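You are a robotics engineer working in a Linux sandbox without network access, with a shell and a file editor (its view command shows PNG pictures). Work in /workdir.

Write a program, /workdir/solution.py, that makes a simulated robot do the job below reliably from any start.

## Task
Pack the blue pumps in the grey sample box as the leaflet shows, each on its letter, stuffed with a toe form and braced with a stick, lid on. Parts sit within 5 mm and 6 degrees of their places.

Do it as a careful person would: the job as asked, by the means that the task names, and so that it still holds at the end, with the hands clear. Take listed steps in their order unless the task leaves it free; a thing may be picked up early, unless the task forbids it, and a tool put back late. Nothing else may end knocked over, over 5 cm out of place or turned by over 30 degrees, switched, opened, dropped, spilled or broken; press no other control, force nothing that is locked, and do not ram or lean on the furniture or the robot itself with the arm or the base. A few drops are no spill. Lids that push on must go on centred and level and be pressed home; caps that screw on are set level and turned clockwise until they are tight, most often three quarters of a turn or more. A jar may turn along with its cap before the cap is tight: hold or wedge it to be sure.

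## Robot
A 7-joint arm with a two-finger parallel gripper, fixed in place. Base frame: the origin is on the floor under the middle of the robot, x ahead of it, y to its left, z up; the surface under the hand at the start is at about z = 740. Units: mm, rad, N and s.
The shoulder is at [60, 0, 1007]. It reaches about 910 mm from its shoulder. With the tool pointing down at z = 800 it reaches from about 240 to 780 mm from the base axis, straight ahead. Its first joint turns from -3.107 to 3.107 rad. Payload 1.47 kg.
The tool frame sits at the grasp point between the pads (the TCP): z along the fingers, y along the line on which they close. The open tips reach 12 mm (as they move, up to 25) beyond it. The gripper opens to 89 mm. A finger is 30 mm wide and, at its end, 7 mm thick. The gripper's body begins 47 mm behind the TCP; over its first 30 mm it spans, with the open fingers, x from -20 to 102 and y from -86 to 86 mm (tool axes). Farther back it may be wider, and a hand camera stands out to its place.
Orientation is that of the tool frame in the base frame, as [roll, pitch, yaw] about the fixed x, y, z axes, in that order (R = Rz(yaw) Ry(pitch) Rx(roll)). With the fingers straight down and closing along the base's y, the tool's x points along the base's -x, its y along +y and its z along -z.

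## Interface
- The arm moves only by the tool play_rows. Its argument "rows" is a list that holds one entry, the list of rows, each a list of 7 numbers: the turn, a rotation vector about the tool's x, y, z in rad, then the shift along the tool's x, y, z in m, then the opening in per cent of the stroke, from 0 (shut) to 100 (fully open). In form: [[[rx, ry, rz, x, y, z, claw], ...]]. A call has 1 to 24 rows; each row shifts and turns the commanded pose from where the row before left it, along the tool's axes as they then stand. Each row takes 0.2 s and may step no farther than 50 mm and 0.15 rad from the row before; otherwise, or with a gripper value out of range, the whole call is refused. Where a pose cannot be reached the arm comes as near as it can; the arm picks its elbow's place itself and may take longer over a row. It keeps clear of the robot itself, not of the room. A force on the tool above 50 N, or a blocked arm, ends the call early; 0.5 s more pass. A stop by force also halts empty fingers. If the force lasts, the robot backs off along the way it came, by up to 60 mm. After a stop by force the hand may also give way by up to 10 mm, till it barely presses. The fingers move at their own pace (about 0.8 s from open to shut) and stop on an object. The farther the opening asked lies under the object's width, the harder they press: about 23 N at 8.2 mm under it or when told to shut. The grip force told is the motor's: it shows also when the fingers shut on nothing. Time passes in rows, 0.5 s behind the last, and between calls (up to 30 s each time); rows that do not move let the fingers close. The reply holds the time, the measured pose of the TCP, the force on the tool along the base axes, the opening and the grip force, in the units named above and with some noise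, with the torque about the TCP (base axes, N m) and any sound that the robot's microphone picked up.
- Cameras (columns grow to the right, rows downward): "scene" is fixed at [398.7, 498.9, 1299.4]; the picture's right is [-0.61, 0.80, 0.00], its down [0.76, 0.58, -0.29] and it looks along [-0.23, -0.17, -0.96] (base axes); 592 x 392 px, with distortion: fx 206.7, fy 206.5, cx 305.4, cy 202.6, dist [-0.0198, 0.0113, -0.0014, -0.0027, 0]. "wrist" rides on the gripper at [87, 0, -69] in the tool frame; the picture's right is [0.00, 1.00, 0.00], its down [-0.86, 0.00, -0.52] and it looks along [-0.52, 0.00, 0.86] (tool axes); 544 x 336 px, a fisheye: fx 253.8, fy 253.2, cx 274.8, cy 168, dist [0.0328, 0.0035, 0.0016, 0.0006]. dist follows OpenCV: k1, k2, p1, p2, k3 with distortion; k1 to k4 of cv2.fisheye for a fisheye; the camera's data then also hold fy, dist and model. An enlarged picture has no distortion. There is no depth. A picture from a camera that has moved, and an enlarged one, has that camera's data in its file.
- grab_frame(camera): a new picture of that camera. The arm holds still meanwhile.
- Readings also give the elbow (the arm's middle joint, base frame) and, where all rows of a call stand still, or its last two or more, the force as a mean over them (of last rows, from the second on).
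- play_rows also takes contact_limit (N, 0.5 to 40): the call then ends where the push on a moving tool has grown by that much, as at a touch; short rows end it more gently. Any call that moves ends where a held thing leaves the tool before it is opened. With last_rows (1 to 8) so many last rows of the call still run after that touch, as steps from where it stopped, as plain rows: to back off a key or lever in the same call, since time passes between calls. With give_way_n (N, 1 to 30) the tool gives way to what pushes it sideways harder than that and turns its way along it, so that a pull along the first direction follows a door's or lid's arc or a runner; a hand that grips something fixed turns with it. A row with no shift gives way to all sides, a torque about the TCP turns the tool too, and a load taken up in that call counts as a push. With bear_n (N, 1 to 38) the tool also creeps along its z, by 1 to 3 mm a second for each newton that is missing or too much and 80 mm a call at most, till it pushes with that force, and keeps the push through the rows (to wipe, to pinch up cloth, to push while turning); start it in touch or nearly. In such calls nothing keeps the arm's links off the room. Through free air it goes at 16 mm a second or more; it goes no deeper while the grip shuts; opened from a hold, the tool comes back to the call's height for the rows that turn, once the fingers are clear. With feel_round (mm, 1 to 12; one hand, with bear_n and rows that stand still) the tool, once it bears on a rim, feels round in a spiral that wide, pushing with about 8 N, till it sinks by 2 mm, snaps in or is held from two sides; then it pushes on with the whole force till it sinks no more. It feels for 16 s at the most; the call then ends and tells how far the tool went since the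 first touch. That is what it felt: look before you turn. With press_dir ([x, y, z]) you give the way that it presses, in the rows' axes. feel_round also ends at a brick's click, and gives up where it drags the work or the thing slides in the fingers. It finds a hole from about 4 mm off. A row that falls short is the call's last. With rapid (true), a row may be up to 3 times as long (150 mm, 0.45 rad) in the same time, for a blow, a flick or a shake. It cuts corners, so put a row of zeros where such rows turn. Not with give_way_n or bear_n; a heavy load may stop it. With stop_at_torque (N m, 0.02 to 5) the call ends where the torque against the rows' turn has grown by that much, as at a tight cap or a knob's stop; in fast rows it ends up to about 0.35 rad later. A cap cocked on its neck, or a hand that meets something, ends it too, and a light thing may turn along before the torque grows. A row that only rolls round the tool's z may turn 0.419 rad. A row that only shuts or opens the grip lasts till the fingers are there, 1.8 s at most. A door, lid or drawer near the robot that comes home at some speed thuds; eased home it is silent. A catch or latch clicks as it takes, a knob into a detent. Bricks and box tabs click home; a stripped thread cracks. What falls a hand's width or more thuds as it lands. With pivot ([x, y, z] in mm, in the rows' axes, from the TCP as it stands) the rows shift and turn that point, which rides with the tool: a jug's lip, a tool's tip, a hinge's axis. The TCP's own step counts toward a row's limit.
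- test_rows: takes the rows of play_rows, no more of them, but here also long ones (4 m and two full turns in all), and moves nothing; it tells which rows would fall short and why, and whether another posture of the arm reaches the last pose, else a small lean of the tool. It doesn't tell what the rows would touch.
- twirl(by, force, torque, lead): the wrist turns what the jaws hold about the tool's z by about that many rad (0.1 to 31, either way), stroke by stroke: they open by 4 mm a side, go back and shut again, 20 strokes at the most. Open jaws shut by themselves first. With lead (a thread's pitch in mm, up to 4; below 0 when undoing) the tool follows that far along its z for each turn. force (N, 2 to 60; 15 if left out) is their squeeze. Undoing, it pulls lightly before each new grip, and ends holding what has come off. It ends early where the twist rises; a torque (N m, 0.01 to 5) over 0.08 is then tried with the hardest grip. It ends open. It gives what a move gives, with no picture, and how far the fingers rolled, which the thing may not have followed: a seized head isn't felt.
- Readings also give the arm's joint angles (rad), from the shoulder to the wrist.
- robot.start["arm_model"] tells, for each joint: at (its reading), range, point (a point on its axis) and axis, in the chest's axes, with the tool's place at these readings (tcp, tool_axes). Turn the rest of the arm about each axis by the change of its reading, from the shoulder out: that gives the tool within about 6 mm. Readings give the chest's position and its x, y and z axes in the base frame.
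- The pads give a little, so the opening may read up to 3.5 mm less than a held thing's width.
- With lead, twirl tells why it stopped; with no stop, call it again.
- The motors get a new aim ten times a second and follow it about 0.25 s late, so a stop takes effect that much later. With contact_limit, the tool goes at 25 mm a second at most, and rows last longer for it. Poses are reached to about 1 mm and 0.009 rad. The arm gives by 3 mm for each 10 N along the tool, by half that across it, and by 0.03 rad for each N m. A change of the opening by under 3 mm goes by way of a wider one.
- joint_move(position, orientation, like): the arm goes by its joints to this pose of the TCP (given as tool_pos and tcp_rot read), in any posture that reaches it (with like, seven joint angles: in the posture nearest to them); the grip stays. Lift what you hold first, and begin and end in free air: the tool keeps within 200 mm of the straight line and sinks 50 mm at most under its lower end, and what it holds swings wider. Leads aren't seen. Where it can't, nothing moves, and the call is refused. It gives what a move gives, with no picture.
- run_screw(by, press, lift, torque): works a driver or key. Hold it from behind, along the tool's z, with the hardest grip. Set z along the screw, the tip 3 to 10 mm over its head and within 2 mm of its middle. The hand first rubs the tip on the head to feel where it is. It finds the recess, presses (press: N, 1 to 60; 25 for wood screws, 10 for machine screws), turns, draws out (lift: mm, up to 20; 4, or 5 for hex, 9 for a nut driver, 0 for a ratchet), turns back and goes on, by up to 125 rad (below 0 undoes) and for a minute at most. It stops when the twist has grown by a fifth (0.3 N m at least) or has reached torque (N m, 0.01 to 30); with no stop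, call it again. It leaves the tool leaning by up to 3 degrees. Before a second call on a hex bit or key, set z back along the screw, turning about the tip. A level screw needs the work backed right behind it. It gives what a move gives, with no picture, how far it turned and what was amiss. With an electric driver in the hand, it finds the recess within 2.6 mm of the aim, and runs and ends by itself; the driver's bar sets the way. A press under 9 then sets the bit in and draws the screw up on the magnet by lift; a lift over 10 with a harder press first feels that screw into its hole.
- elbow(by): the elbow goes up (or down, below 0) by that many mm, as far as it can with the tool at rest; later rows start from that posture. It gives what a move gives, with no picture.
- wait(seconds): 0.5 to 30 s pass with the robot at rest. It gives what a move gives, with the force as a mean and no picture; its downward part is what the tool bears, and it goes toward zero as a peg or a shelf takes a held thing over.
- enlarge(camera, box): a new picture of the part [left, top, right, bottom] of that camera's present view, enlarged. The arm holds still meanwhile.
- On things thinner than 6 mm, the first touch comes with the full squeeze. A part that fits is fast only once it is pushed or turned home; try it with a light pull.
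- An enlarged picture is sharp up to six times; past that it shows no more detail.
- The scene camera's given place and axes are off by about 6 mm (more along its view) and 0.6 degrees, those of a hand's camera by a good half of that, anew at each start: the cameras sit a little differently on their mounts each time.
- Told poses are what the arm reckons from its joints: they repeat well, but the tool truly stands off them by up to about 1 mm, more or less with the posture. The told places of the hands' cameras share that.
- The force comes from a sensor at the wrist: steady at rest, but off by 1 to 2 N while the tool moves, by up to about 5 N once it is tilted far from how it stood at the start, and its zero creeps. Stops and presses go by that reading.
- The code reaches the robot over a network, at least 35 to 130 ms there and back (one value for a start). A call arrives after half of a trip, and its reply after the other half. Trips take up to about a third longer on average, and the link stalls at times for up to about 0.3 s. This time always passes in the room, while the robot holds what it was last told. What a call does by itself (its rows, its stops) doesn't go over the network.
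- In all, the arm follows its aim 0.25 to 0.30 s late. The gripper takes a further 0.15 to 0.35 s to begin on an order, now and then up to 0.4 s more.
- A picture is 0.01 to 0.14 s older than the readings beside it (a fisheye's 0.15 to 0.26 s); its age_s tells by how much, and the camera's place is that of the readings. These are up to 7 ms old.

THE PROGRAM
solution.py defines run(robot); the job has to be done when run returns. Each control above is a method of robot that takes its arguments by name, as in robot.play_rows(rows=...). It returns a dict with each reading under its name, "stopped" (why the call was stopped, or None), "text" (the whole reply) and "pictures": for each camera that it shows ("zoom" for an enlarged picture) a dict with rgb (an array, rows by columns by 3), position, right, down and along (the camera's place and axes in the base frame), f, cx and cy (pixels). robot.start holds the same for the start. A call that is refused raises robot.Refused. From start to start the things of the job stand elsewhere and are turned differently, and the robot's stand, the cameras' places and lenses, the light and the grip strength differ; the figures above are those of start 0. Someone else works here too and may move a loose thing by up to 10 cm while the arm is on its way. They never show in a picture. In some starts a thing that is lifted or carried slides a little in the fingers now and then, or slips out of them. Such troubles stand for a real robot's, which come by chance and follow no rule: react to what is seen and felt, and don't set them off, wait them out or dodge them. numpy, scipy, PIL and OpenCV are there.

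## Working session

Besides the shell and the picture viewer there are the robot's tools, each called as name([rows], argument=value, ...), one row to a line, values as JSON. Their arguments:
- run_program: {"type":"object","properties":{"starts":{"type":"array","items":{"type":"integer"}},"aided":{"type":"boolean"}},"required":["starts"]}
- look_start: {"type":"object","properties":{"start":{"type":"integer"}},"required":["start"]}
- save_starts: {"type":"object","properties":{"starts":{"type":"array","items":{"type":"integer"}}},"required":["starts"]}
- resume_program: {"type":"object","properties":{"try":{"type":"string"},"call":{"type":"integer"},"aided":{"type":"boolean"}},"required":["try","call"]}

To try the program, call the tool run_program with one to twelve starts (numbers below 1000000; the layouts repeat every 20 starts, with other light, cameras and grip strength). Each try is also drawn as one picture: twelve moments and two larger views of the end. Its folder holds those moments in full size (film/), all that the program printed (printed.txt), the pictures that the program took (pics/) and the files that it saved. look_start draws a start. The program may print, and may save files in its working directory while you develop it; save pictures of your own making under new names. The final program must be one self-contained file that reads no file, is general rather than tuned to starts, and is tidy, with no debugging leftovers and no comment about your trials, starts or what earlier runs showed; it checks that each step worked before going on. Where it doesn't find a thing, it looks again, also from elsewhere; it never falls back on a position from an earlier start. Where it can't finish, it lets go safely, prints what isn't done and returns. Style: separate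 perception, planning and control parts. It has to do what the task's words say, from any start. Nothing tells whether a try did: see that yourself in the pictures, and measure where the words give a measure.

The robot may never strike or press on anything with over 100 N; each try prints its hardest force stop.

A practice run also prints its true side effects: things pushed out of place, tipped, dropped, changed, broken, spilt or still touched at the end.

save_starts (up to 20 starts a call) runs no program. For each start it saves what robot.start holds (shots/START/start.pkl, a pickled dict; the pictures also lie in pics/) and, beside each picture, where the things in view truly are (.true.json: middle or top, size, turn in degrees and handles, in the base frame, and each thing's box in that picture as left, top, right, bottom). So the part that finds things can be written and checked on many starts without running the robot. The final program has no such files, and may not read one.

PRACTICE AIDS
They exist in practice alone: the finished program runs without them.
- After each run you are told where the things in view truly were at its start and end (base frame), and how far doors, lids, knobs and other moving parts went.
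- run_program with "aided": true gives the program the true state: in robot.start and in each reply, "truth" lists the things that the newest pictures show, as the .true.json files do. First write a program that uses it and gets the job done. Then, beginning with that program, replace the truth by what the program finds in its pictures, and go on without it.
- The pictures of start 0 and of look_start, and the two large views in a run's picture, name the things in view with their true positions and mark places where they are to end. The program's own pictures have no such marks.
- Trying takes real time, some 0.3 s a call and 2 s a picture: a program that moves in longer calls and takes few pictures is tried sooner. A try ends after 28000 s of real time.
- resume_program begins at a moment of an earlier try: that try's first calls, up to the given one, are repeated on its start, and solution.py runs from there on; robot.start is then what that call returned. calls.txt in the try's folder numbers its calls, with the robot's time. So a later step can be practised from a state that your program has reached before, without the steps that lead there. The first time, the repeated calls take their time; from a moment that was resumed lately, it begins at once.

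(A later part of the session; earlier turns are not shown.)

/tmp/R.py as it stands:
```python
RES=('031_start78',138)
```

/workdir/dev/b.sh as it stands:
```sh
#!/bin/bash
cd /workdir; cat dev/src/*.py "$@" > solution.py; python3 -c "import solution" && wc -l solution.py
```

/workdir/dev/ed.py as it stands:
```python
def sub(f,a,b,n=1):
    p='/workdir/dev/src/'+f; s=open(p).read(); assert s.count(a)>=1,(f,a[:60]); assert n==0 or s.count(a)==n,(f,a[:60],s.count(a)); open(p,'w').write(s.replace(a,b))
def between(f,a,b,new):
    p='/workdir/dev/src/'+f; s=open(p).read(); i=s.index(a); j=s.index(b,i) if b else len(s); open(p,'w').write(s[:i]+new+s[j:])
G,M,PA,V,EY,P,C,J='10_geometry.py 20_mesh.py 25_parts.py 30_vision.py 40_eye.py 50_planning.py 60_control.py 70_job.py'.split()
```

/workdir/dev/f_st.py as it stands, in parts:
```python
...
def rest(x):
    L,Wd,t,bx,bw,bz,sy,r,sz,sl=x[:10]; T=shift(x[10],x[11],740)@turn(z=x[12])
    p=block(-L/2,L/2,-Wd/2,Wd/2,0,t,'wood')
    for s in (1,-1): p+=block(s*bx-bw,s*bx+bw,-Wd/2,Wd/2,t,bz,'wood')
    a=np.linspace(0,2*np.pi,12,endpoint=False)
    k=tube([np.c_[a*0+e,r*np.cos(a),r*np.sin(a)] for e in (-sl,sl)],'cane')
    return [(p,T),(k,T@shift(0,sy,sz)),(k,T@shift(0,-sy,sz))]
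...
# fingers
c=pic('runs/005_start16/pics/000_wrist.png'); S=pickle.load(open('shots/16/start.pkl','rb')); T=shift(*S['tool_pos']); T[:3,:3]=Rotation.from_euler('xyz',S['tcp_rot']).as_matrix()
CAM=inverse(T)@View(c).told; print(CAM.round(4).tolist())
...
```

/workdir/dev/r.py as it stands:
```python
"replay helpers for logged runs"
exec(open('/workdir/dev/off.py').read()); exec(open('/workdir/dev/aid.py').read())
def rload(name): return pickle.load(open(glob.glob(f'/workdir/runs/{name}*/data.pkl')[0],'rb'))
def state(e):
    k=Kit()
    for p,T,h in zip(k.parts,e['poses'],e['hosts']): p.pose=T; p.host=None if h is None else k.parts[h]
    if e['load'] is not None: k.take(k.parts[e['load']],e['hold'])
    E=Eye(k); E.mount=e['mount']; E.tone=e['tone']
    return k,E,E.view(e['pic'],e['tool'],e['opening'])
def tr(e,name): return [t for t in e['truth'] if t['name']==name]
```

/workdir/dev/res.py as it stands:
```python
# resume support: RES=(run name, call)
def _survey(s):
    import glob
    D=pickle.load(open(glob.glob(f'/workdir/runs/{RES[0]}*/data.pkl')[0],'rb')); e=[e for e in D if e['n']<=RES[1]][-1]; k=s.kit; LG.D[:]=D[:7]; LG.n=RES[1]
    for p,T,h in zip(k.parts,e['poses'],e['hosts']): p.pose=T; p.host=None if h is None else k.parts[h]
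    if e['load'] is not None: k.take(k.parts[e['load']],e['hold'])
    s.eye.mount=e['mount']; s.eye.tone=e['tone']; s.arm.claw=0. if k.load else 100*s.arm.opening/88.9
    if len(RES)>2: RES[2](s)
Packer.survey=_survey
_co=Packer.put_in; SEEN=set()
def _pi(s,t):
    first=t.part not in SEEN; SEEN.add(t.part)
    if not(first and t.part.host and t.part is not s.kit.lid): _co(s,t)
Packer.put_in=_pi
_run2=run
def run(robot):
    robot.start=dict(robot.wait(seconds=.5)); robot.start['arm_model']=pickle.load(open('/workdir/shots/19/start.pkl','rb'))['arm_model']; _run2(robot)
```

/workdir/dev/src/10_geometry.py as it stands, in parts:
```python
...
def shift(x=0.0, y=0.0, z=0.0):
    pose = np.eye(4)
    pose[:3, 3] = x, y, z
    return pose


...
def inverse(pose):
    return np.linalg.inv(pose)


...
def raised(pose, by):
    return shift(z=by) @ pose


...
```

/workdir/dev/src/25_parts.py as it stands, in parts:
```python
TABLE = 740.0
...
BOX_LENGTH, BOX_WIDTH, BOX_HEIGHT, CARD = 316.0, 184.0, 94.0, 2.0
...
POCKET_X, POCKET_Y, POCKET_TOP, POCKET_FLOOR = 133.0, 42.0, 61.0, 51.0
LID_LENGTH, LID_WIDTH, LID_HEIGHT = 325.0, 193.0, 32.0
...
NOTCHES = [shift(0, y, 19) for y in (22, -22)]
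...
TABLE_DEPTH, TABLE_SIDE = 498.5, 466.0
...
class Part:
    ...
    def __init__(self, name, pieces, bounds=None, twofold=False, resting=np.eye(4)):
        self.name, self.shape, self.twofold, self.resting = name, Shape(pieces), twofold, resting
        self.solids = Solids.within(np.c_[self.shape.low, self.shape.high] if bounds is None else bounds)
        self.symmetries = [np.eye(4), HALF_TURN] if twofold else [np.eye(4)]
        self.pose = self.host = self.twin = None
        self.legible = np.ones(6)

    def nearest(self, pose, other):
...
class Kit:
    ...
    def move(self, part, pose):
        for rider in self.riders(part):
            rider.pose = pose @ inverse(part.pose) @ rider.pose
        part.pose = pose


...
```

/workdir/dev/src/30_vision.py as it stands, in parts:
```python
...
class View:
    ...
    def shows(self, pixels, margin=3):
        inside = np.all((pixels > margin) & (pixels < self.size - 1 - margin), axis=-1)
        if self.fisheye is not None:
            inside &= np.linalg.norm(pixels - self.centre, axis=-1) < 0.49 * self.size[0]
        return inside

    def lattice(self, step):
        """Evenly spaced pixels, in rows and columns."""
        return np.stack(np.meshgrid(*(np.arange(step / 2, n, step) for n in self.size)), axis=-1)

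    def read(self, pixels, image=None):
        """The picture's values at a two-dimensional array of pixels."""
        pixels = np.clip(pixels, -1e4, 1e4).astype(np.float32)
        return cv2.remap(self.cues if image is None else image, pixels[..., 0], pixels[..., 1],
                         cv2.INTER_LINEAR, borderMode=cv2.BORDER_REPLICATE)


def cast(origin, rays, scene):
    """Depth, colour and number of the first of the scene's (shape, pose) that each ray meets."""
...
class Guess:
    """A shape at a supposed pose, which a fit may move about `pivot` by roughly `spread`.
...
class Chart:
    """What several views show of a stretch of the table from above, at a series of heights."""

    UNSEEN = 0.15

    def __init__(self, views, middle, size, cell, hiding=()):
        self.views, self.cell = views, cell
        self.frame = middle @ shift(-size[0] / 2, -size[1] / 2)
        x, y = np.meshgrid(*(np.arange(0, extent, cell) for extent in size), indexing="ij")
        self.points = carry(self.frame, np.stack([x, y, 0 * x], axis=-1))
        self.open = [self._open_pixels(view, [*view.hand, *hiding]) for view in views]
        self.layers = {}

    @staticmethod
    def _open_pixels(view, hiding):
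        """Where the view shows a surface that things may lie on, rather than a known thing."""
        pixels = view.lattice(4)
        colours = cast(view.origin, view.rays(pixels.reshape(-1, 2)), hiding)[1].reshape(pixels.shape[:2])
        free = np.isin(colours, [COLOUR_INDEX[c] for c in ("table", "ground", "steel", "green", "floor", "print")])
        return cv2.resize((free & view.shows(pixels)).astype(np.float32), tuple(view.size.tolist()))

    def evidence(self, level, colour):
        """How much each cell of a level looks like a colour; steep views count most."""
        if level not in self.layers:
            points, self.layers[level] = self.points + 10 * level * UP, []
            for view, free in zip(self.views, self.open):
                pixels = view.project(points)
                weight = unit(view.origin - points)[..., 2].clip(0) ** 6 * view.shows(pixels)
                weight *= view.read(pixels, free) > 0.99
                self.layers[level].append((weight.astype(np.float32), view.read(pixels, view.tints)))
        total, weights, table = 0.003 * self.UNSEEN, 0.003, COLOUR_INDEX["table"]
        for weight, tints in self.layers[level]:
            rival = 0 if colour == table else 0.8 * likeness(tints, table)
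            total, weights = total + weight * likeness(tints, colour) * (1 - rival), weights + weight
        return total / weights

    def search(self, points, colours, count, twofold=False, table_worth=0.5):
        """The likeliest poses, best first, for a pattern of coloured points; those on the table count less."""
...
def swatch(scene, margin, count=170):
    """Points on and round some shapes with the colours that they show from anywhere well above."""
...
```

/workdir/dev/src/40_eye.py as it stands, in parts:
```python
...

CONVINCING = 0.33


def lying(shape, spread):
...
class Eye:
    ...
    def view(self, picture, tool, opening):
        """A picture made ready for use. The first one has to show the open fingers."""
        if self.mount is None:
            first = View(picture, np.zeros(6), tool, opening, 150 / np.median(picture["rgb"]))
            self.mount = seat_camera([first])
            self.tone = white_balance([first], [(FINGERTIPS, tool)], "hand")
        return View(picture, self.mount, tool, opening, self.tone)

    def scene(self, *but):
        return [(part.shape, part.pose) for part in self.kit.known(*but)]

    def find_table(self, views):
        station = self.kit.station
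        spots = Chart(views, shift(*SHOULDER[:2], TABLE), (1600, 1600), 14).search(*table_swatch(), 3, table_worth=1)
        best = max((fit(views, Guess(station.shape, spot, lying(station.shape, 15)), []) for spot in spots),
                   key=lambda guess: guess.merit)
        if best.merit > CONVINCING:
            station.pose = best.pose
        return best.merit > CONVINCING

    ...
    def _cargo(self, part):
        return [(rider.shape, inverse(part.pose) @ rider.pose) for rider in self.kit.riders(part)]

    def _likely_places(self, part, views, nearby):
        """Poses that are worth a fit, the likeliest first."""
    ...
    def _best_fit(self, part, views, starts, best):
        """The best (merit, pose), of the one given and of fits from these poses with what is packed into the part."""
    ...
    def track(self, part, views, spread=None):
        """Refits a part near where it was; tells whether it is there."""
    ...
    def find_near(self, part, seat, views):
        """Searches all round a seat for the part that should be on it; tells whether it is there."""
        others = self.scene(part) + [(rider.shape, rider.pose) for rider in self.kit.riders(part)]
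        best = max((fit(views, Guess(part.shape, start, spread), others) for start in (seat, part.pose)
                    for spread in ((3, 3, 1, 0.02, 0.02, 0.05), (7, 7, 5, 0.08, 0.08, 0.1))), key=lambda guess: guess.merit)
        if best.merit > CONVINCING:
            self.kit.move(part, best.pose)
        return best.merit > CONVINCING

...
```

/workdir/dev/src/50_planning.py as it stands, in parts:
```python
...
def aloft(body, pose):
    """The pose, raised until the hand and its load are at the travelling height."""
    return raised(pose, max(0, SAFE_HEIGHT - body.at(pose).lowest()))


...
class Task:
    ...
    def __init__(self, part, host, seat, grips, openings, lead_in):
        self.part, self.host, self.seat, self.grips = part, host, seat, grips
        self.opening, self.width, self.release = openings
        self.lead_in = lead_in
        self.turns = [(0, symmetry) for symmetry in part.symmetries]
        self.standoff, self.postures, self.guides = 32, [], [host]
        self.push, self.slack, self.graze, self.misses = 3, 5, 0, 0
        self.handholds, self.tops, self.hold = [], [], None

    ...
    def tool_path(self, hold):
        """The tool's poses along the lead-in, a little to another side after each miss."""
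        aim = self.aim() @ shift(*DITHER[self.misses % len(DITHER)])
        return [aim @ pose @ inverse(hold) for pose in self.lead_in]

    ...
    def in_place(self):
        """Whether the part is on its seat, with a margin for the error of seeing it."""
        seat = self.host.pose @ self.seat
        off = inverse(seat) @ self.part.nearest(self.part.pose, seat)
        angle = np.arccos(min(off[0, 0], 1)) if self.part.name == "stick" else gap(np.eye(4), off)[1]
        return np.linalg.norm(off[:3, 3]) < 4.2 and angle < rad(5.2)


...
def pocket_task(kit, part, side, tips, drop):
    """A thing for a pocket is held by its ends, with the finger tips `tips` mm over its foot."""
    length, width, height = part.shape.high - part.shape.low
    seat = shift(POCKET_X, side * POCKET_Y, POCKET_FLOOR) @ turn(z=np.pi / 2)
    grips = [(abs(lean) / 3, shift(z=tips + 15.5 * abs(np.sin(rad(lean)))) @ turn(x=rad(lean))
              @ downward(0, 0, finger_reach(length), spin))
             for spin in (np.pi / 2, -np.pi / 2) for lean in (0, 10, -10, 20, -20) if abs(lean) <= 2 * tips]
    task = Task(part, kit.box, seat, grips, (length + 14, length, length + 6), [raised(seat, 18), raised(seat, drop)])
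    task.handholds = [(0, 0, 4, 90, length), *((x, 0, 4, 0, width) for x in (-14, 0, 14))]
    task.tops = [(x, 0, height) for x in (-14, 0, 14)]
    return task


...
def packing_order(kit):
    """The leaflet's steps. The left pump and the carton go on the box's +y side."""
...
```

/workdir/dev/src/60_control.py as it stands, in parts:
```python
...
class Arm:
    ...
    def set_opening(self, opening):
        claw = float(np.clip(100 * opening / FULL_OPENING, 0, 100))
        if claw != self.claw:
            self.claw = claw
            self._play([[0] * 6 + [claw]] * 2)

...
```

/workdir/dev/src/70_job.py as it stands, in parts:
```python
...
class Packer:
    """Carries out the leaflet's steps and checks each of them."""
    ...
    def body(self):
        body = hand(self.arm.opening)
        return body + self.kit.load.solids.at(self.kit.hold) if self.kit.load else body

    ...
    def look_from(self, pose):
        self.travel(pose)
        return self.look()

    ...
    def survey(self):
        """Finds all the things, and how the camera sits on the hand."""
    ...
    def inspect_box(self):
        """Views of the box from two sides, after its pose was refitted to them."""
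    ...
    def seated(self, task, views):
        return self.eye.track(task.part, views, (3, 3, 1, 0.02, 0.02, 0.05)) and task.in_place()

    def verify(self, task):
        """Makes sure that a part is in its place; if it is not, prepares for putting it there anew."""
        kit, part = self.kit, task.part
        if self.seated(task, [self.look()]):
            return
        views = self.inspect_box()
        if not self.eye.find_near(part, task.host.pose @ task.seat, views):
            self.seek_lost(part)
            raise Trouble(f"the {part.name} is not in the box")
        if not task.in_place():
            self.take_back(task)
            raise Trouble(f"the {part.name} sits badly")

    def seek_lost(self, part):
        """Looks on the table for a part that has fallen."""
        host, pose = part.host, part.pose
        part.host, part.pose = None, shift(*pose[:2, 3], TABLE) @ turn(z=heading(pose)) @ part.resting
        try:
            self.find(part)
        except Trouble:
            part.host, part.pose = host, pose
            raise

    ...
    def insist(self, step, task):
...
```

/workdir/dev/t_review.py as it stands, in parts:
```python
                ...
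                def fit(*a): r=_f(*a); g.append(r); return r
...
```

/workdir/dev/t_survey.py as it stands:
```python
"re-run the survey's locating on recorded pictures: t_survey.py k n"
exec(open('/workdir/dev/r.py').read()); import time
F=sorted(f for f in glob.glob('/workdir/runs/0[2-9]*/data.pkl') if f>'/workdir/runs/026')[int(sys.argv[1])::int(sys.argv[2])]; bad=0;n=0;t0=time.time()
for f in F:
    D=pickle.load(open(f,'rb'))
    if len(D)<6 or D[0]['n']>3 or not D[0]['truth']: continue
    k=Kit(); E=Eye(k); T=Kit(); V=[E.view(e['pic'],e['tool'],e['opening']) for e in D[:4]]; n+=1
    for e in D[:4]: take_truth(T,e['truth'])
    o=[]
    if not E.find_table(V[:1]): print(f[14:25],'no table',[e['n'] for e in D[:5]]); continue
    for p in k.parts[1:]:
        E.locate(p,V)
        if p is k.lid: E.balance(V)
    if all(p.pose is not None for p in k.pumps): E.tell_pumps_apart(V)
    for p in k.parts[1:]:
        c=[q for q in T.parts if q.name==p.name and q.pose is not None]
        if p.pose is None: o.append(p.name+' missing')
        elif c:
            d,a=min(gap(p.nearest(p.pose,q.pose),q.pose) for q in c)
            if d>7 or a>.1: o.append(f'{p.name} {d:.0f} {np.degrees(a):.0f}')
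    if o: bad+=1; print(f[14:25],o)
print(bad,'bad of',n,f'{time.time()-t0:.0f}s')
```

```bash
cd /workdir; ls runs | tail -3; grep -E "PRINT|FAIL|CRASH|SEATED|DRAG|shut|NUDGE|stick" runs/033_start78/log.txt | cut -c1-130 | head -32
```

```text
032_start78
032_start79
033_start78
[297|138] FETCH stick
[304|142]   #7 locat stick FAIL m0.13 n86 c0.60 (0.7,42.2,0.0,0.3|t0/9) 
[309|145]   #8 locat stick OK m0.73 n62 c0.84 (-0.2,0.9,-0.5,-0.4|t0/173) 
[309|145] PRINT Once more: the stick is not where it was.
[309|145] FETCH stick
[309|145] DRAG stick
[320|149]   #9 locat stick OK m0.59 n42 c0.84 (0.2,1.4,-0.5,-0.2|t0/173) 
[324|151]   #10 still stick OK m0.66 n43 c0.83 (0.2,1.4,-0.5,-0.2|t0/173) fit(2.2,1.2,-0.5,0.7|t0/173)
[343|160]   #11 locat stick OK m0.70 n68 c0.82 (-2.4,0.6,0.5,0.0|t0/171) 
[350|164]   #12 locat stick OK m0.62 n36 c0.96 (0.7,-0.1,0.5,-0.1|t0/171) 
[354|166]   #13 still stick OK m0.75 n121 c0.71 (0.7,-0.1,0.5,-0.1|t0/171) fit(2.4,0.2,0.5,0.1|t0/171)
[358|168]   shut 6.8
[364|170] DELIVER stick
[370|173]   #14 refit stick OK m0.83 n56 c0.60 (-1.8,0.1,-2.2,3.9|t13/157) dh [0.4 0.2 1.8] [-0.2  0.7 -0. ]
[375|175]   #15 refit stick OK m0.68 n50 c0.55 (-1.9,0.0,-1.8,3.4|t14/157) dh [-0.2 -0.4 -0.5] [ 0.3 -0.5  0. ]
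[384|180]   #16 track stick OK m0.79 n78 c0.69 (-2.0,-0.1,0.2,3.1|t10/159) 
[384|180] SEATED stick est [-0.6 -0.2 -0.1] 0.7 true [ 0.6 -0.9 -0.1] -2.0
[384|180] FETCH stick
[394|184]   #17 locat stick OK m0.80 n104 c0.83 (1.1,0.3,0.0,0.4|t0/9) 
[398|186]   #18 still stick OK m0.80 n123 c0.90 (1.1,0.3,0.0,0.4|t0/9) fit(0.8,0.4,0.0,0.3|t0/9)
[402|188]   shut 6.8
[408|190] DELIVER stick
[420|194]   #19 refit stick OK m0.76 n58 c0.67 (-1.1,0.4,-2.8,-0.6|t13/10) dh [0.3 0.3 1.9] [-0.3  0.2  0.1]
[424|196]   #20 refit stick OK m0.74 n56 c0.61 (-0.7,0.0,-2.1,-0.4|t14/10) dh [-0.2  0.1 -0.3] [-0.1 -0.4 -0.1]
[429|198]   SLIDE stick [ 0.6 -0.9  3.2] at [175.  -3.  40.] tilt 14
[434|201]   #21 track stick OK m0.78 n81 c0.73 (-0.3,0.2,-0.1,-1.4|t10/14) 
[434|201] SEATED stick est [0.9 0.6 0. ] -0.1 true [ 1.3  0.3 -0. ] 1.0
[434|201] DRAG lid
[463|215] DRAG carton
[515|238]   shut 51.2
[546|252] SEATED carton est [-0.   1.1  2. ] -0.0 true [ 0.1 -0.1  1. ] -0.0
[566|261]   shut 50.0
```

```bash
cd /workdir; cat > /tmp/X.py <<'E'
def pack(s):
    s.survey(); T=packing_order(s.kit)
    for t in T[:1]: s.insist(s.put_in,t)
Packer.pack=pack
E
echo "RES=('030_start62',21)" > /tmp/R.py; dev/b.sh dev/log.py dev/res.py /tmp/R.py /tmp/X.py
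```

```text
2169 solution.py
```

resume_program(try="030_start62", call=21, aided=true)

```text
start 62: the program ran to its end; ended at 93 s after 25 calls; force stops 0; side effects: none; picture: runs/034_start62/film.png
truly, at the start (base frame, mm): sample box middle [520.0, 17.0, 787.0], turned -84.0 degrees; sample box lid middle [496.0, 322.0, 756.0], turned -7.0 degrees; box divider middle [355.0, 35.0, 775.0], turned -93.0 degrees; left blue pump middle [470.0, -320.0, 781.0], turned 178.0 degrees; pulp toe form middle [584.0, -228.0, 755.0], turned 168.0 degrees; shoe stick middle [674.0, -299.0, 759.0], turned 165.0 degrees; right blue pump middle [362.0, -311.0, 781.0], turned 179.0 degrees; pulp toe form middle [577.0, -315.0, 755.0], turned 167.0 degrees; shoe stick middle [714.0, -310.0, 759.0], turned 165.0 degrees; drying sachet middle [564.0, -408.0, 748.0], turned -76.0 degrees; leaflet middle [722.0, 0.0, 963.0], turned -90.0 degrees
truly, at the end (base frame, mm): sample box middle [483.0, -9.0, 787.0], turned -85.0 degrees; sample box lid middle [496.0, 322.0, 756.0], turned -7.0 degrees; box divider middle [484.0, 14.0, 777.0], turned -85.0 degrees; left blue pump middle [470.0, -320.0, 781.0], turned 178.0 degrees; pulp toe form middle [584.0, -228.0, 755.0], turned 168.0 degrees; shoe stick middle [674.0, -299.0, 759.0], turned 165.0 degrees; right blue pump middle [362.0, -311.0, 781.0], turned 179.0 degrees; pulp toe form middle [577.0, -315.0, 755.0], turned 167.0 degrees; shoe stick middle [714.0, -310.0, 759.0], turned 165.0 degrees; drying sachet middle [564.0, -408.0, 748.0], turned -76.0 degrees; heel tip carton middle [734.0, 247.0, 752.0], turned 149.0 degrees; leaflet middle [722.0, 0.0, 963.0], turned -90.0 degrees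; stick rest middle [694.0, -305.0, 750.0], turned -105.0 degrees
```

```bash
cd /workdir; dev/b.sh
```

```text
2045 solution.py
```

run_program(starts=[83,84,85,86,87,88])

```text
start 83: the program ran to its end; ended at 560 s after 270 calls; force stops 0; side effects: none; picture: runs/035_start83/film.png
truly, at the start (base frame, mm): sample box middle [524.0, 9.0, 787.0], turned -86.0 degrees; sample box lid middle [510.0, 289.0, 756.0], turned 1.0 degrees; box divider middle [355.0, 30.0, 775.0], turned -88.0 degrees; left blue pump middle [470.0, -307.0, 781.0], turned 179.0 degrees; pulp toe form middle [571.0, -218.0, 755.0], turned 167.0 degrees; shoe stick middle [662.0, -293.0, 759.0], turned 169.0 degrees; right blue pump middle [368.0, -325.0, 781.0], turned -179.0 degrees; pulp toe form middle [558.0, -347.0, 755.0], turned 169.0 degrees; shoe stick middle [703.0, -300.0, 759.0], turned 169.0 degrees; drying sachet middle [557.0, -421.0, 748.0], turned -83.0 degrees; leaflet middle [722.0, 0.0, 963.0], turned -90.0 degrees
truly, at the end (base frame, mm): sample box middle [524.0, 9.0, 787.0], turned -86.0 degrees; sample box lid middle [439.0, 360.0, 756.0], turned 1.0 degrees; box divider middle [523.0, 32.0, 777.0], turned 94.0 degrees; left blue pump middle [564.0, 35.0, 783.0], turned -176.0 degrees; pulp toe form middle [569.0, -20.0, 763.0], turned -174.0 degrees; shoe stick middle [562.0, 71.0, 781.0], turned -175.0 degrees; right blue pump middle [472.0, 28.0, 783.0], turned 4.0 degrees; pulp toe form middle [469.0, 81.0, 763.0], turned 5.0 degrees; shoe stick middle [477.0, -6.0, 780.0], turned 6.0 degrees; drying sachet middle [557.0, -421.0, 748.0], turned -83.0 degrees; heel tip carton middle [517.0, 338.0, 784.0], turned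 -163.0 degrees; leaflet middle [722.0, 0.0, 963.0], turned -90.0 degrees; size label middle [352.0, 650.0, 815.0], turned -90.0 degrees; label feeder middle [389.0, 650.0, 777.0], turned -90.0 degrees
truly, parts that move: pink shoebox right inner wall turns from 90 (shut) to 0 (open) degrees: 0 at the start, 0 to 0 on the way, 0 at the end
Once more: stopped in row 15: the held thing left the tool; the commanded pose is now the measured one.
Once more: the carton is not to be seen.
Once more: the carton is not where it was.
Once more: the carton is not where it was.
Once more: the carton is not where it was.
Once more: the carton is not where it was.
Once more: the carton is not where it was.
Not done: the carton is not packed. Still out of the box: lid, carton, sachet.

start 84: the program ran to its end; ended at 673 s after 328 calls; force stops 0; side effects: none; picture: runs/035_start84/film.png
truly, at the start (base frame, mm): sample box middle [336.0, 393.0, 787.0], turned -52.0 degrees; sample box lid middle [112.0, 579.0, 756.0], turned 45.0 degrees; box divider middle [239.0, 251.0, 775.0], turned -45.0 degrees; left blue pump middle [558.0, 108.0, 781.0], turned -135.0 degrees; pulp toe form middle [569.0, 226.0, 755.0], turned -140.0 degrees; shoe stick middle [661.0, 238.0, 759.0], turned -129.0 degrees; right blue pump middle [474.0, 46.0, 781.0], turned -142.0 degrees; pulp toe form middle [655.0, 142.0, 755.0], turned -139.0 degrees; shoe stick middle [687.0, 271.0, 759.0], turned -129.0 degrees; drying sachet middle [715.0, 108.0, 748.0], turned -54.0 degrees; heel tip carton middle [291.0, 752.0, 752.0], turned -145.0 degrees; stick rest middle [674.0, 254.0, 750.0], turned -39.0 degrees; leaflet middle [510.0, 511.0, 963.0], turned -45.0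 degrees; flannel middle [742.0, -97.0, 757.0], its own corners [[656.0, -161.0, 742.0], [757.0, -135.0, 742.0], [834.0, -45.0, 741.0], [714.0, -35.0, 741.0]], 23% lying open
truly, at the end (base frame, mm): sample box middle [316.0, 373.0, 787.0], turned -42.0 degrees; sample box lid middle [317.0, 371.0, 820.0], turned -42.0 degrees; leaflet middle [510.0, 511.0, 963.0], turned -45.0 degrees; stick rest middle [674.0, 255.0, 750.0], turned -39.0 degrees
truly, parts that move: pink shoebox right inner wall turns from 90 (shut) to 0 (open) degrees: 0 at the start, 0 to 0 on the way, 0 at the end; pink shoebox right wall top turns from 90 (shut) to 0 (open) degrees: 0 at the start, 0 to 0 on the way, 0 at the end

start 85: the program ran to its end; ended at 830 s after 382 calls; force stops 0; side effects: none; picture: runs/035_start85/film.png
truly, at the start (base frame, mm): sample box middle [336.0, 394.0, 787.0], turned -50.0 degrees; sample box lid middle [124.0, 598.0, 756.0], turned 42.0 degrees; box divider middle [262.0, 244.0, 775.0], turned -46.0 degrees; left blue pump middle [553.0, 109.0, 781.0], turned -135.0 degrees; pulp toe form middle [540.0, 254.0, 755.0], turned -145.0 degrees; shoe stick middle [669.0, 262.0, 759.0], turned -147.0 degrees; right blue pump middle [490.0, 46.0, 781.0], turned -135.0 degrees; pulp toe form middle [611.0, 194.0, 755.0], turned -114.0 degrees; shoe stick middle [705.0, 285.0, 759.0], turned -147.0 degrees; drying sachet middle [720.0, 126.0, 748.0], turned -39.0 degrees; heel tip carton middle [291.0, 744.0, 752.0], turned -118.0 degrees; leaflet middle [510.0, 510.0, 963.0], turned -45.0 degrees
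truly, at the end (base frame, mm): sample box middle [318.0, 395.0, 787.0], turned -42.0 degrees; sample box lid middle [318.0, 396.0, 820.0], turned -42.0 degrees; leaflet middle [510.0, 510.0, 963.0], turned -45.0 degrees; stick rest middle [687.0, 273.0, 750.0], turned -57.0 degrees
truly, parts that move: pink shoebox right inner wall turns from 90 (shut) to 0 (open) degrees: 0 at the start, 0 to 0 on the way, 0 at the end; pink shoebox right wall top turns from 90 (shut) to 0 (open) degrees: 0 at the start, 0 to 0 on the way, 0 at the end
Once more: the lid is not under the hand.
Once more: the lid is not where it was.
Once more: stopped in row 22: the held thing left the tool; the commanded pose is now the measured one.
Once more: the sachet is not in the box.
Once more: the lid does not go in.
Once more: the box is not where it was.

start 86: the program ran to its end; ended at 668 s after 313 calls; force stops 0; side effects: none; picture: runs/035_start86/film.png
truly, at the start (base frame, mm): sample box middle [520.0, 37.0, 787.0], turned -82.0 degrees; sample box lid middle [501.0, 325.0, 756.0], turned -2.0 degrees; box divider middle [360.0, 0.0, 775.0], turned -90.0 degrees; left blue pump middle [473.0, -296.0, 781.0], turned 179.0 degrees; pulp toe form middle [576.0, -248.0, 755.0], turned 173.0 degrees; shoe stick middle [676.0, -305.0, 759.0], turned 163.0 degrees; right blue pump middle [367.0, -306.0, 781.0], turned -176.0 degrees; pulp toe form middle [576.0, -365.0, 755.0], turned 175.0 degrees; shoe stick middle [717.0, -317.0, 759.0], turned 163.0 degrees; drying sachet middle [566.0, -434.0, 748.0], turned -94.0 degrees; heel tip carton middle [716.0, 249.0, 752.0], turned -165.0 degrees
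truly, at the end (base frame, mm): sample box middle [521.0, 37.0, 787.0], turned -82.0 degrees; sample box lid middle [444.0, 340.0, 756.0], turned -2.0 degrees; box divider middle [518.0, 61.0, 777.0], turned 98.0 degrees; left blue pump middle [558.0, 66.0, 783.0], turned -172.0 degrees; pulp toe form middle [567.0, 12.0, 763.0], turned -172.0 degrees; shoe stick middle [554.0, 99.0, 780.0], turned -173.0 degrees; right blue pump middle [467.0, 53.0, 783.0], turned 8.0 degrees; pulp toe form middle [460.0, 109.0, 763.0], turned 9.0 degrees; shoe stick middle [473.0, 22.0, 780.0], turned 10.0 degrees; drying sachet middle [497.0, -101.0, 800.0], turned -82.0 degrees; heel tip carton middle [672.0, 331.0, 752.0], turned -173.0 degrees; leaflet middle [722.0, 0.0, 963.0], turned -90.0 degrees
truly, parts that move: pink shoebox right inner wall turns from 90 (shut) to 0 (open) degrees: 0 at the start, 0 to 0 on the way, 0 at the end
Once more: the carton sits badly.
Once more: the carton does not go in.
Once more: the carton does not go in.
Once more: the carton does not go in.
Once more: the carton does not go in.
Once more: the carton does not go in.
Once more: the carton does not go in.
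Not done: the carton is not packed. Still out of the box: lid, carton.

start 87: the program ran to its end; ended at 781 s after 337 calls; force stops 0; side effects: none; picture: runs/035_start87/film.png
truly, at the start (base frame, mm): sample box middle [360.0, 387.0, 787.0], turned -43.0 degrees; sample box lid middle [144.0, 576.0, 756.0], turned 43.0 degrees; box divider middle [247.0, 271.0, 775.0], turned -35.0 degrees; left blue pump middle [553.0, 109.0, 781.0], turned -135.0 degrees; pulp toe form middle [562.0, 276.0, 755.0], turned -138.0 degrees; shoe stick middle [716.0, 206.0, 759.0], turned -109.0 degrees; right blue pump middle [488.0, 25.0, 781.0], turned -134.0 degrees; pulp toe form middle [603.0, 172.0, 755.0], turned -129.0 degrees; shoe stick middle [730.0, 246.0, 759.0], turned -109.0 degrees; drying sachet middle [694.0, 93.0, 748.0], turned -41.0 degrees; heel tip carton middle [327.0, 733.0, 752.0], turned -112.0 degrees
truly, at the end (base frame, mm): sample box middle [360.0, 387.0, 787.0], turned -43.0 degrees; sample box lid middle [359.0, 388.0, 820.0], turned -43.0 degrees; leaflet middle [510.0, 510.0, 963.0], turned -45.0 degrees
truly, parts that move: pink shoebox right inner wall turns from 90 (shut) to 0 (open) degrees: 0 at the start, 0 to 0 on the way, 0 at the end; pink shoebox right wall top turns from 90 (shut) to 0 (open) degrees: 0 at the start, 0 to 0 on the way, 0 at the end
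Once more: the divider does not go in.
Once more: the left pump is not where it was.

start 88: the program ran to its end; ended at 677 s after 305 calls; force stops 0; side effects: none; picture: runs/035_start88/film.png
truly, at the start (base frame, mm): sample box middle [343.0, 404.0, 787.0], turned -40.0 degrees; sample box lid middle [108.0, 581.0, 756.0], turned 44.0 degrees; box divider middle [254.0, 263.0, 775.0], turned -43.0 degrees; left blue pump middle [558.0, 107.0, 781.0], turned -134.0 degrees; pulp toe form middle [545.0, 266.0, 755.0], turned -146.0 degrees; shoe stick middle [675.0, 263.0, 759.0], turned -149.0 degrees; right blue pump middle [490.0, 46.0, 781.0], turned -135.0 degrees; pulp toe form middle [639.0, 159.0, 755.0], turned -136.0 degrees; shoe stick middle [711.0, 285.0, 759.0], turned -149.0 degrees; drying sachet middle [697.0, 124.0, 748.0], turned -39.0 degrees; heel tip carton middle [331.0, 729.0, 752.0], turned -160.0 degrees; flannel middle [742.0, -97.0, 757.0], its own corners [[656.0, -161.0, 742.0], [757.0, -135.0, 742.0], [834.0, -45.0, 741.0], [714.0, -35.0, 741.0]], 23% lying open; stick rest middle [692.0, 274.0, 750.0], turned -59.0 degrees
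truly, at the end (base frame, mm): sample box lid middle [341.0, 406.0, 820.0], turned -40.0 degrees; leaflet middle [510.0, 510.0, 963.0], turned -45.0 degrees; stick rest middle [692.0, 274.0, 750.0], turned -59.0 degrees
truly, parts that move: pink shoebox right inner wall turns from 90 (shut) to 0 (open) degrees: 0 at the start, 0 to 0 on the way, 0 at the end; pink shoebox right wall top turns from 90 (shut) to 0 (open) degrees: 0 at the start, 0 to 0 on the way, 0 at the end
```

```bash
cd /workdir; ls runs/035_start86/pics | grep wrist.png | tr '\n' ' ' | sed 's/_wrist.png//g' | cut -c190-; python3 - <<'E'
import cv2,glob,numpy as np
F=sorted(glob.glob('/workdir/runs/035_start86/pics/*_wrist.png'))
sel=F[-22:-10]
ims=[]
for f in sel:
    im=cv2.resize(cv2.imread(f),None,fx=.62,fy=.62,interpolation=cv2.INTER_AREA); cv2.putText(im,f.split('/')[-1][:3],(5,20),0,.6,(0,255,255),2); ims.append(im)
cv2.imwrite('/workdir/dev/v/a.png',np.vstack([np.hstack(ims[i:i+4]) for i in (0,4,8)]))
E
```

```text
31 235 238 248 250 255 259 262 269 271 277 281 284 285 288 292 302 304 310 313 319 321 327 329 336 338 344 346 
```

View /workdir/dev/v/a.png

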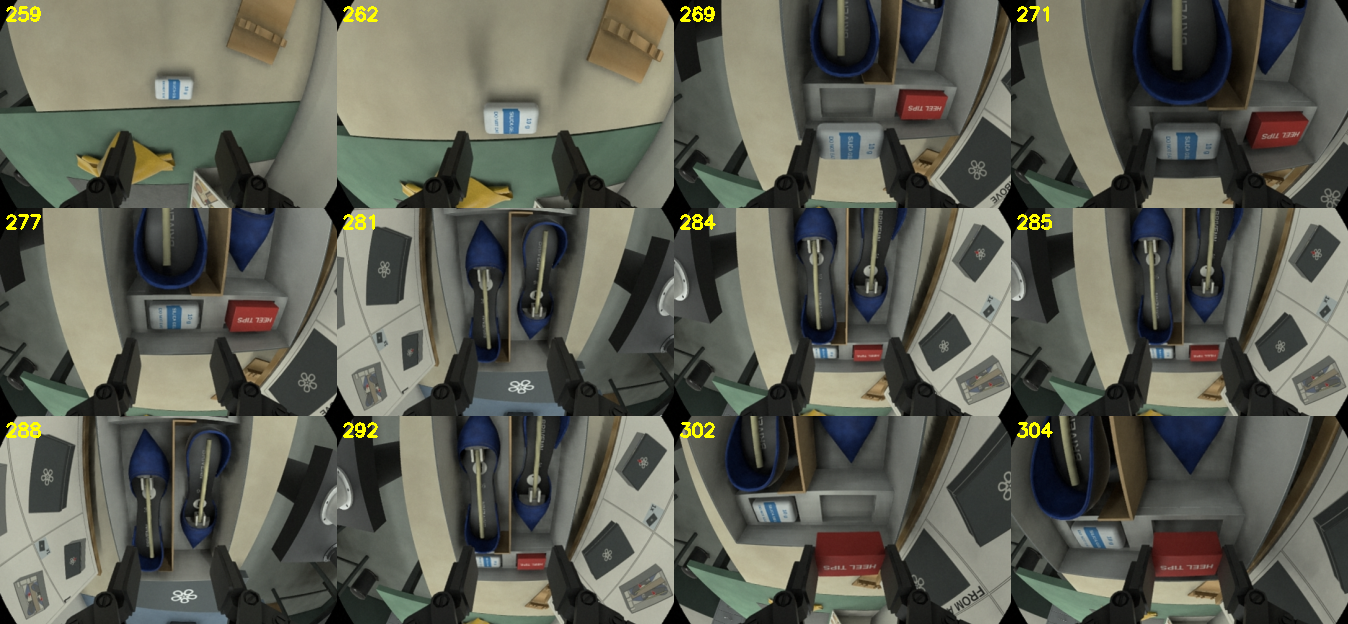

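```bash
cd /workdir; for s in 83 85; do python3 - $s <<'E'
import sys,re
L=open(f'/workdir/runs/035_start{sys.argv[1]}/calls.txt').read().splitlines()
print(L[0][:200]) if sys.argv[1]=='83' else 0
E
done; sed -n '/def _cargo/,/def tell_pumps/p' dev/src/40_eye.py; cat dev/t_review.py
```

```text
1 3.4 s joint_move
    def _cargo(self, part):
        return [(rider.shape, inverse(part.pose) @ rider.pose) for rider in self.kit.riders(part)]

    def _likely_places(self, part, views, nearby):
        """Poses that are worth a fit, the likeliest first."""
        kit = self.kit
        cell = np.clip(part.shape.radius / 22, 3, 7)
        middle, size = kit.station.pose @ shift(TABLE_DEPTH / 2), (TABLE_DEPTH + 20, 2 * TABLE_SIDE + 20)
        if nearby:
            middle, size = shift(*part.pose[:2, 3], TABLE), np.full(2, 240 + 2 * part.shape.radius)
        chart = Chart(views, middle, size, cell, self.scene(part))
        spots = chart.search(*swatch([(part.shape, part.resting), *self._cargo(part)], cell), 12, part.twofold)
        notches = [kit.rest.pose @ notch for notch in NOTCHES] if part in kit.sticks and kit.rest.pose is not None else []
        return notches + [spot @ part.resting for spot in spots]

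    def _best_fit(self, part, views, starts, best):
        """The best (merit, pose), of the one given and of fits from these poses with what is packed into the part."""
        others, cargo, twin = self.scene(part), self._cargo(part), part.twin and part.twin.pose
        for start in starts:
            guess = fit(views, Guess(part.shape, start, lying(part.shape, 6)),
                        others + [(shape, start @ pose) for shape, pose in cargo])
            merit = guess.merit + 0.04 * (start is part.pose)
            if merit > best[0] and (twin is None or gap(guess.pose, twin)[0] > 20):
                best = merit, guess.pose
        return best

    def locate(self, part, views, nearby=False):
        """Searches the table, or the part's surroundings, for it; tells whether it was found."""
        starts = [part.pose] * (part.pose is not None) + self._likely_places(part, views, nearby)
        merit, pose = self._best_fit(part, views, starts[:-8], (0, starts[0]))
        if merit < CONVINCING + 0.17:
            lengthwise = [pose @ shift(share * part.shape.radius) for share in (-0.2, 0.2)]
            merit, pose = self._best_fit(part, views, starts[-8:] + lengthwise, (merit, pose))
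        if merit <= CONVINCING:
            return False
        if part in self.kit.sticks and pose[2, 3] < TABLE + 8:
            pose = between_ends(views, pose, self.scene(part))
        if part.pose is not None:
            pose = part.nearest(pose, part.pose)
            pose = blend(part.pose, pose, 0.6) if gap(pose, part.pose)[0] < 3 else pose
        self.kit.move(part, pose)
        return True

    def tell_pumps_apart(self, views):
exec(open('/workdir/dev/r.py').read())
import time
for d in sorted(glob.glob('/workdir/runs/'+sys.argv[1])):
    D=pickle.load(open(d+'/data.pkl','rb'))
    for i,e in enumerate(D[:-1]):
        k,E,v=state(e)
        if sum(p.host is not None for p in k.parts)==9 and all(gap(k.box.pose@downward(0,0,215,a),x['tool'])[0]<6 for a,x in((0,e),(np.pi,D[i+1]))) and e['load'] is None:
            V=[v,state(D[i+1])[2]]; print(d[-2:],E.locate(k.box,V[-1:],True),end=' ')
            for t in packing_order(k)[:-1]:
                g=[]; _f=fit
                def fit(*a): r=_f(*a); g.append(r); return r
                ok=E.track(t.part,V,(3,3,1,.02,.02,.05)); fit=_f; seat=t.host.pose@t.seat; off=inverse(seat)@t.part.nearest(t.part.pose,seat)
                print(f"{t.part.name[:3]} m{g[0].merit:.2f} {np.linalg.norm(off[:3,3]):.1f}/{np.degrees(gap(np.eye(4),off)[1]):.0f}{'' if ok and t.in_place() else '!!'}|",end=' ')
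            print()
    for i,e in enumerate(D):
        k,E,v=state(e)
        if k.lid.host is not None:
            t0=time.time(); r=E.find_lid_on_box(v); t=tr(e,'sample box lid'); print('   lid',i,r,carry(k.lid.pose,(0,0,16))-t[0]['centre'] if t else '',f'{time.time()-t0:.1f}s')
```

```bash
cd /workdir; python3 - <<'E'
exec(open('dev/ed.py').read())
between(V,"    @staticmethod\n    def _open_pixels","    def evidence(",'''    def _open_pixels(self, view, hiding):
        """Where no known thing stands between the camera and the stretch."""
        pixels = view.lattice(4)
        rays = view.rays(pixels.reshape(-1, 2))
        depth = np.minimum(cast(view.origin, rays, hiding)[0], 1e5)
        free = (view.origin[2] + depth * rays[:, 2] < self.frame[2, 3] + 3).reshape(pixels.shape[:2])
        return cv2.resize((free & view.shows(pixels)).astype(np.float32), tuple(view.size.tolist()))

''')
sub(V,"What several views show of a stretch of the table from above","What several views show of a level stretch from above")
between(EY,"    def _likely_places(","    def _best_fit(",'''    def _likely_places(self, part, views, nearby):
        """Poses that are worth a fit, and others for the case that none of those convinces."""
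        kit = self.kit
        cell = np.clip(part.shape.radius / 22, 3, 7)
        pattern = swatch([(part.shape, part.resting), *self._cargo(part)], cell)

        def best_on(middle, size, count):
            chart = Chart(views, middle, size, cell, self.scene(part))
            return [spot @ part.resting for spot in chart.search(*pattern, count, part.twofold)]

        if nearby:
            places = best_on(shift(*part.pose[:2, 3], TABLE), np.full(2, 240 + 2 * part.shape.radius), 12)
        else:
            places = best_on(kit.station.pose @ shift(TABLE_DEPTH / 2), (TABLE_DEPTH + 20, 2 * TABLE_SIDE + 20), 12)
        likely, others = places[:4], places[4:]
        if part in kit.sticks and kit.rest.pose is not None:
            likely += [kit.rest.pose @ notch for notch in NOTCHES]
        if part.fallen and part is not kit.lid:
            likely += best_on(raised(kit.lid.pose, LID_HEIGHT), (LID_LENGTH, LID_WIDTH), 2)
            likely += best_on(kit.box.pose @ shift(POCKET_X, 0, POCKET_TOP), (50, BOX_WIDTH), 2)
        return likely, others

''')
between(EY,"        starts = [part.pose] * (part.pose","        if merit <= CONVINCING:\n            return False\n        if part in",'''        likely, others = self._likely_places(part, views, nearby)
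        merit, pose = self._best_fit(part, views, [part.pose] * (part.pose is not None) + likely, (0, likely[0]))
        if merit < CONVINCING + 0.17:
            lengthwise = [pose @ shift(share * part.shape.radius) for share in (-0.2, 0.2)]
            merit, pose = self._best_fit(part, views, others + lengthwise, (merit, pose))
''')
sub(EY,"if part in self.kit.sticks and pose[2, 3] < TABLE + 8:","if part in self.kit.sticks and abs(pose[2, 3] - TABLE - NOTCHES[0][2, 3]) > 2:")
between(EY,"        best = max((fit(views, Guess(part.shape, start, spread), others) for start in (seat, part.pose)","        if best.merit > CONVINCING:\n            self.kit.move(part, best.pose)",'''        close, wide = (max((fit(views, Guess(part.shape, start, spread), others) for start in (seat, part.pose)),
                           key=lambda guess: guess.merit) for spread in (SEATED, (7, 7, 5, 0.08, 0.08, 0.1)))
        best = wide if wide.merit > close.merit + 0.06 else close
''')
sub(EY,"CONVINCING = 0.33\n","CONVINCING = 0.33\nSEATED = (3, 3, 1, 0.02, 0.02, 0.05)\n")
sub(J,"self.eye.track(task.part, views, (3, 3, 1, 0.02, 0.02, 0.05))","self.eye.track(task.part, views, SEATED)")
sub(PA,"        self.legible = np.ones(6)\n","        self.legible, self.fallen = np.ones(6), False\n")
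sub(J,'''        views = self.inspect_box()
        if not self.eye.find_near(''','''        self.arm.set_opening(task.release)
        views = [*self.inspect_box(), self.look_from(aloft(self.body(), task.tool_path(task.hold)[-1]))]
        if not self.eye.find_near(''')
sub(J,'''        """Looks on the table for a part that has fallen."""
        host, pose = part.host, part.pose
''','''        """Looks for a part that has fallen."""
        host, pose, part.fallen = part.host, part.pose, True
''')
sub(P,"self.push, self.slack, self.graze, self.misses = 3, 5, 0, 0","self.push, self.slack, self.graze, self.tolerance, self.misses = 3, 5, 0, 4.2, 0")
sub(P,"np.linalg.norm(off[:3, 3]) < 4.2 and","np.linalg.norm(off[:3, 3]) < self.tolerance and")
sub(P,"    task.tops = [(x, 0, height) for x in (-14, 0, 14)]\n","    task.tops, task.tolerance = [(x, 0, height) for x in (-14, 0, 14)], 5\n")
E
sed -i 's/if len(RES)>2: RES\[2\](s)/LG.hold=True\n    if len(RES)>2: RES[2](s)/' dev/res.py
python3 - <<'E'
s=open('/workdir/dev/res.py').read()
s=s.replace("    first=t.part not in SEEN;","    if t.hold is None: t.hold=inverse(t.grips[0][1])\n    first=t.part not in SEEN;").replace("LG.hold=True\n    ","")
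open('/workdir/dev/res.py','w').write(s)
E
export OMP_NUM_THREADS=1 OPENBLAS_NUM_THREADS=1
(python3 dev/t_survey.py 0 4 > /tmp/o1 2>&1 & python3 dev/t_survey.py 1 4 > /tmp/o2 2>&1; wait); cat /tmp/o1 /tmp/o2; python3 dev/t_review.py '031*' | grep -v lid | cut -c1-220
```

```text
026_start49 ['sachet 2 6']
1 bad of 9 148s
027_start71 no table [2, 4, 8, 11, 14]
0 bad of 9 129s
75 True div m0.66 0.6/0| lef m0.64 1.6/1| rig m0.49 1.1/1| toe m0.65 1.5/2| toe m0.69 0.7/2| sti m0.79 1.7/1| sti m0.72 1.3/2| car m0.72 3.2/3| sac m0.75 3.1/2| 
77 True div m0.55 1.8/1| lef m0.64 1.1/1| rig m0.49 1.3/1| toe m0.63 0.7/2| toe m0.71 1.3/1| sti m0.78 1.2/0| sti m0.70 1.4/2| car m0.73 3.7/3| sac m0.75 2.0/1| 
79 True div m0.61 1.6/1| lef m0.65 1.4/0| rig m0.50 0.8/0| toe m0.63 1.6/1| toe m0.70 1.5/1| sti m0.80 1.6/2| sti m0.70 1.6/2| car m0.73 3.3/3| sac m0.74 3.7/3| 
80 True div m0.53 0.5/1| lef m0.63 0.7/1| rig m0.49 0.5/1| toe m0.62 1.5/1| toe m0.66 1.8/2| sti m0.79 0.8/1| sti m0.69 0.8/2| car m0.73 3.4/3| sac m0.71 1.6/2| 
81 True div m0.62 3.4/3| lef m0.64 1.8/1| rig m0.48 0.9/1| toe m0.62 1.3/1| toe m0.65 0.8/1| sti m0.81 0.9/1| sti m0.68 0.9/1| car m0.73 3.3/3| sac m0.75 3.6/2| 
82 True div m0.64 2.7/2| lef m0.63 1.2/1| rig m0.45 1.3/0| toe m0.59 1.2/1| toe m0.68 0.3/3| sti m0.81 0.5/1| sti m0.68 1.1/2| car m0.72 2.9/3| sac m0.69 2.2/0| 
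```

```bash
cd /workdir; cp runs/035_start84/solution.py dev/clean_035.py; dev/b.sh dev/log.py
```

```text
2160 solution.py
```

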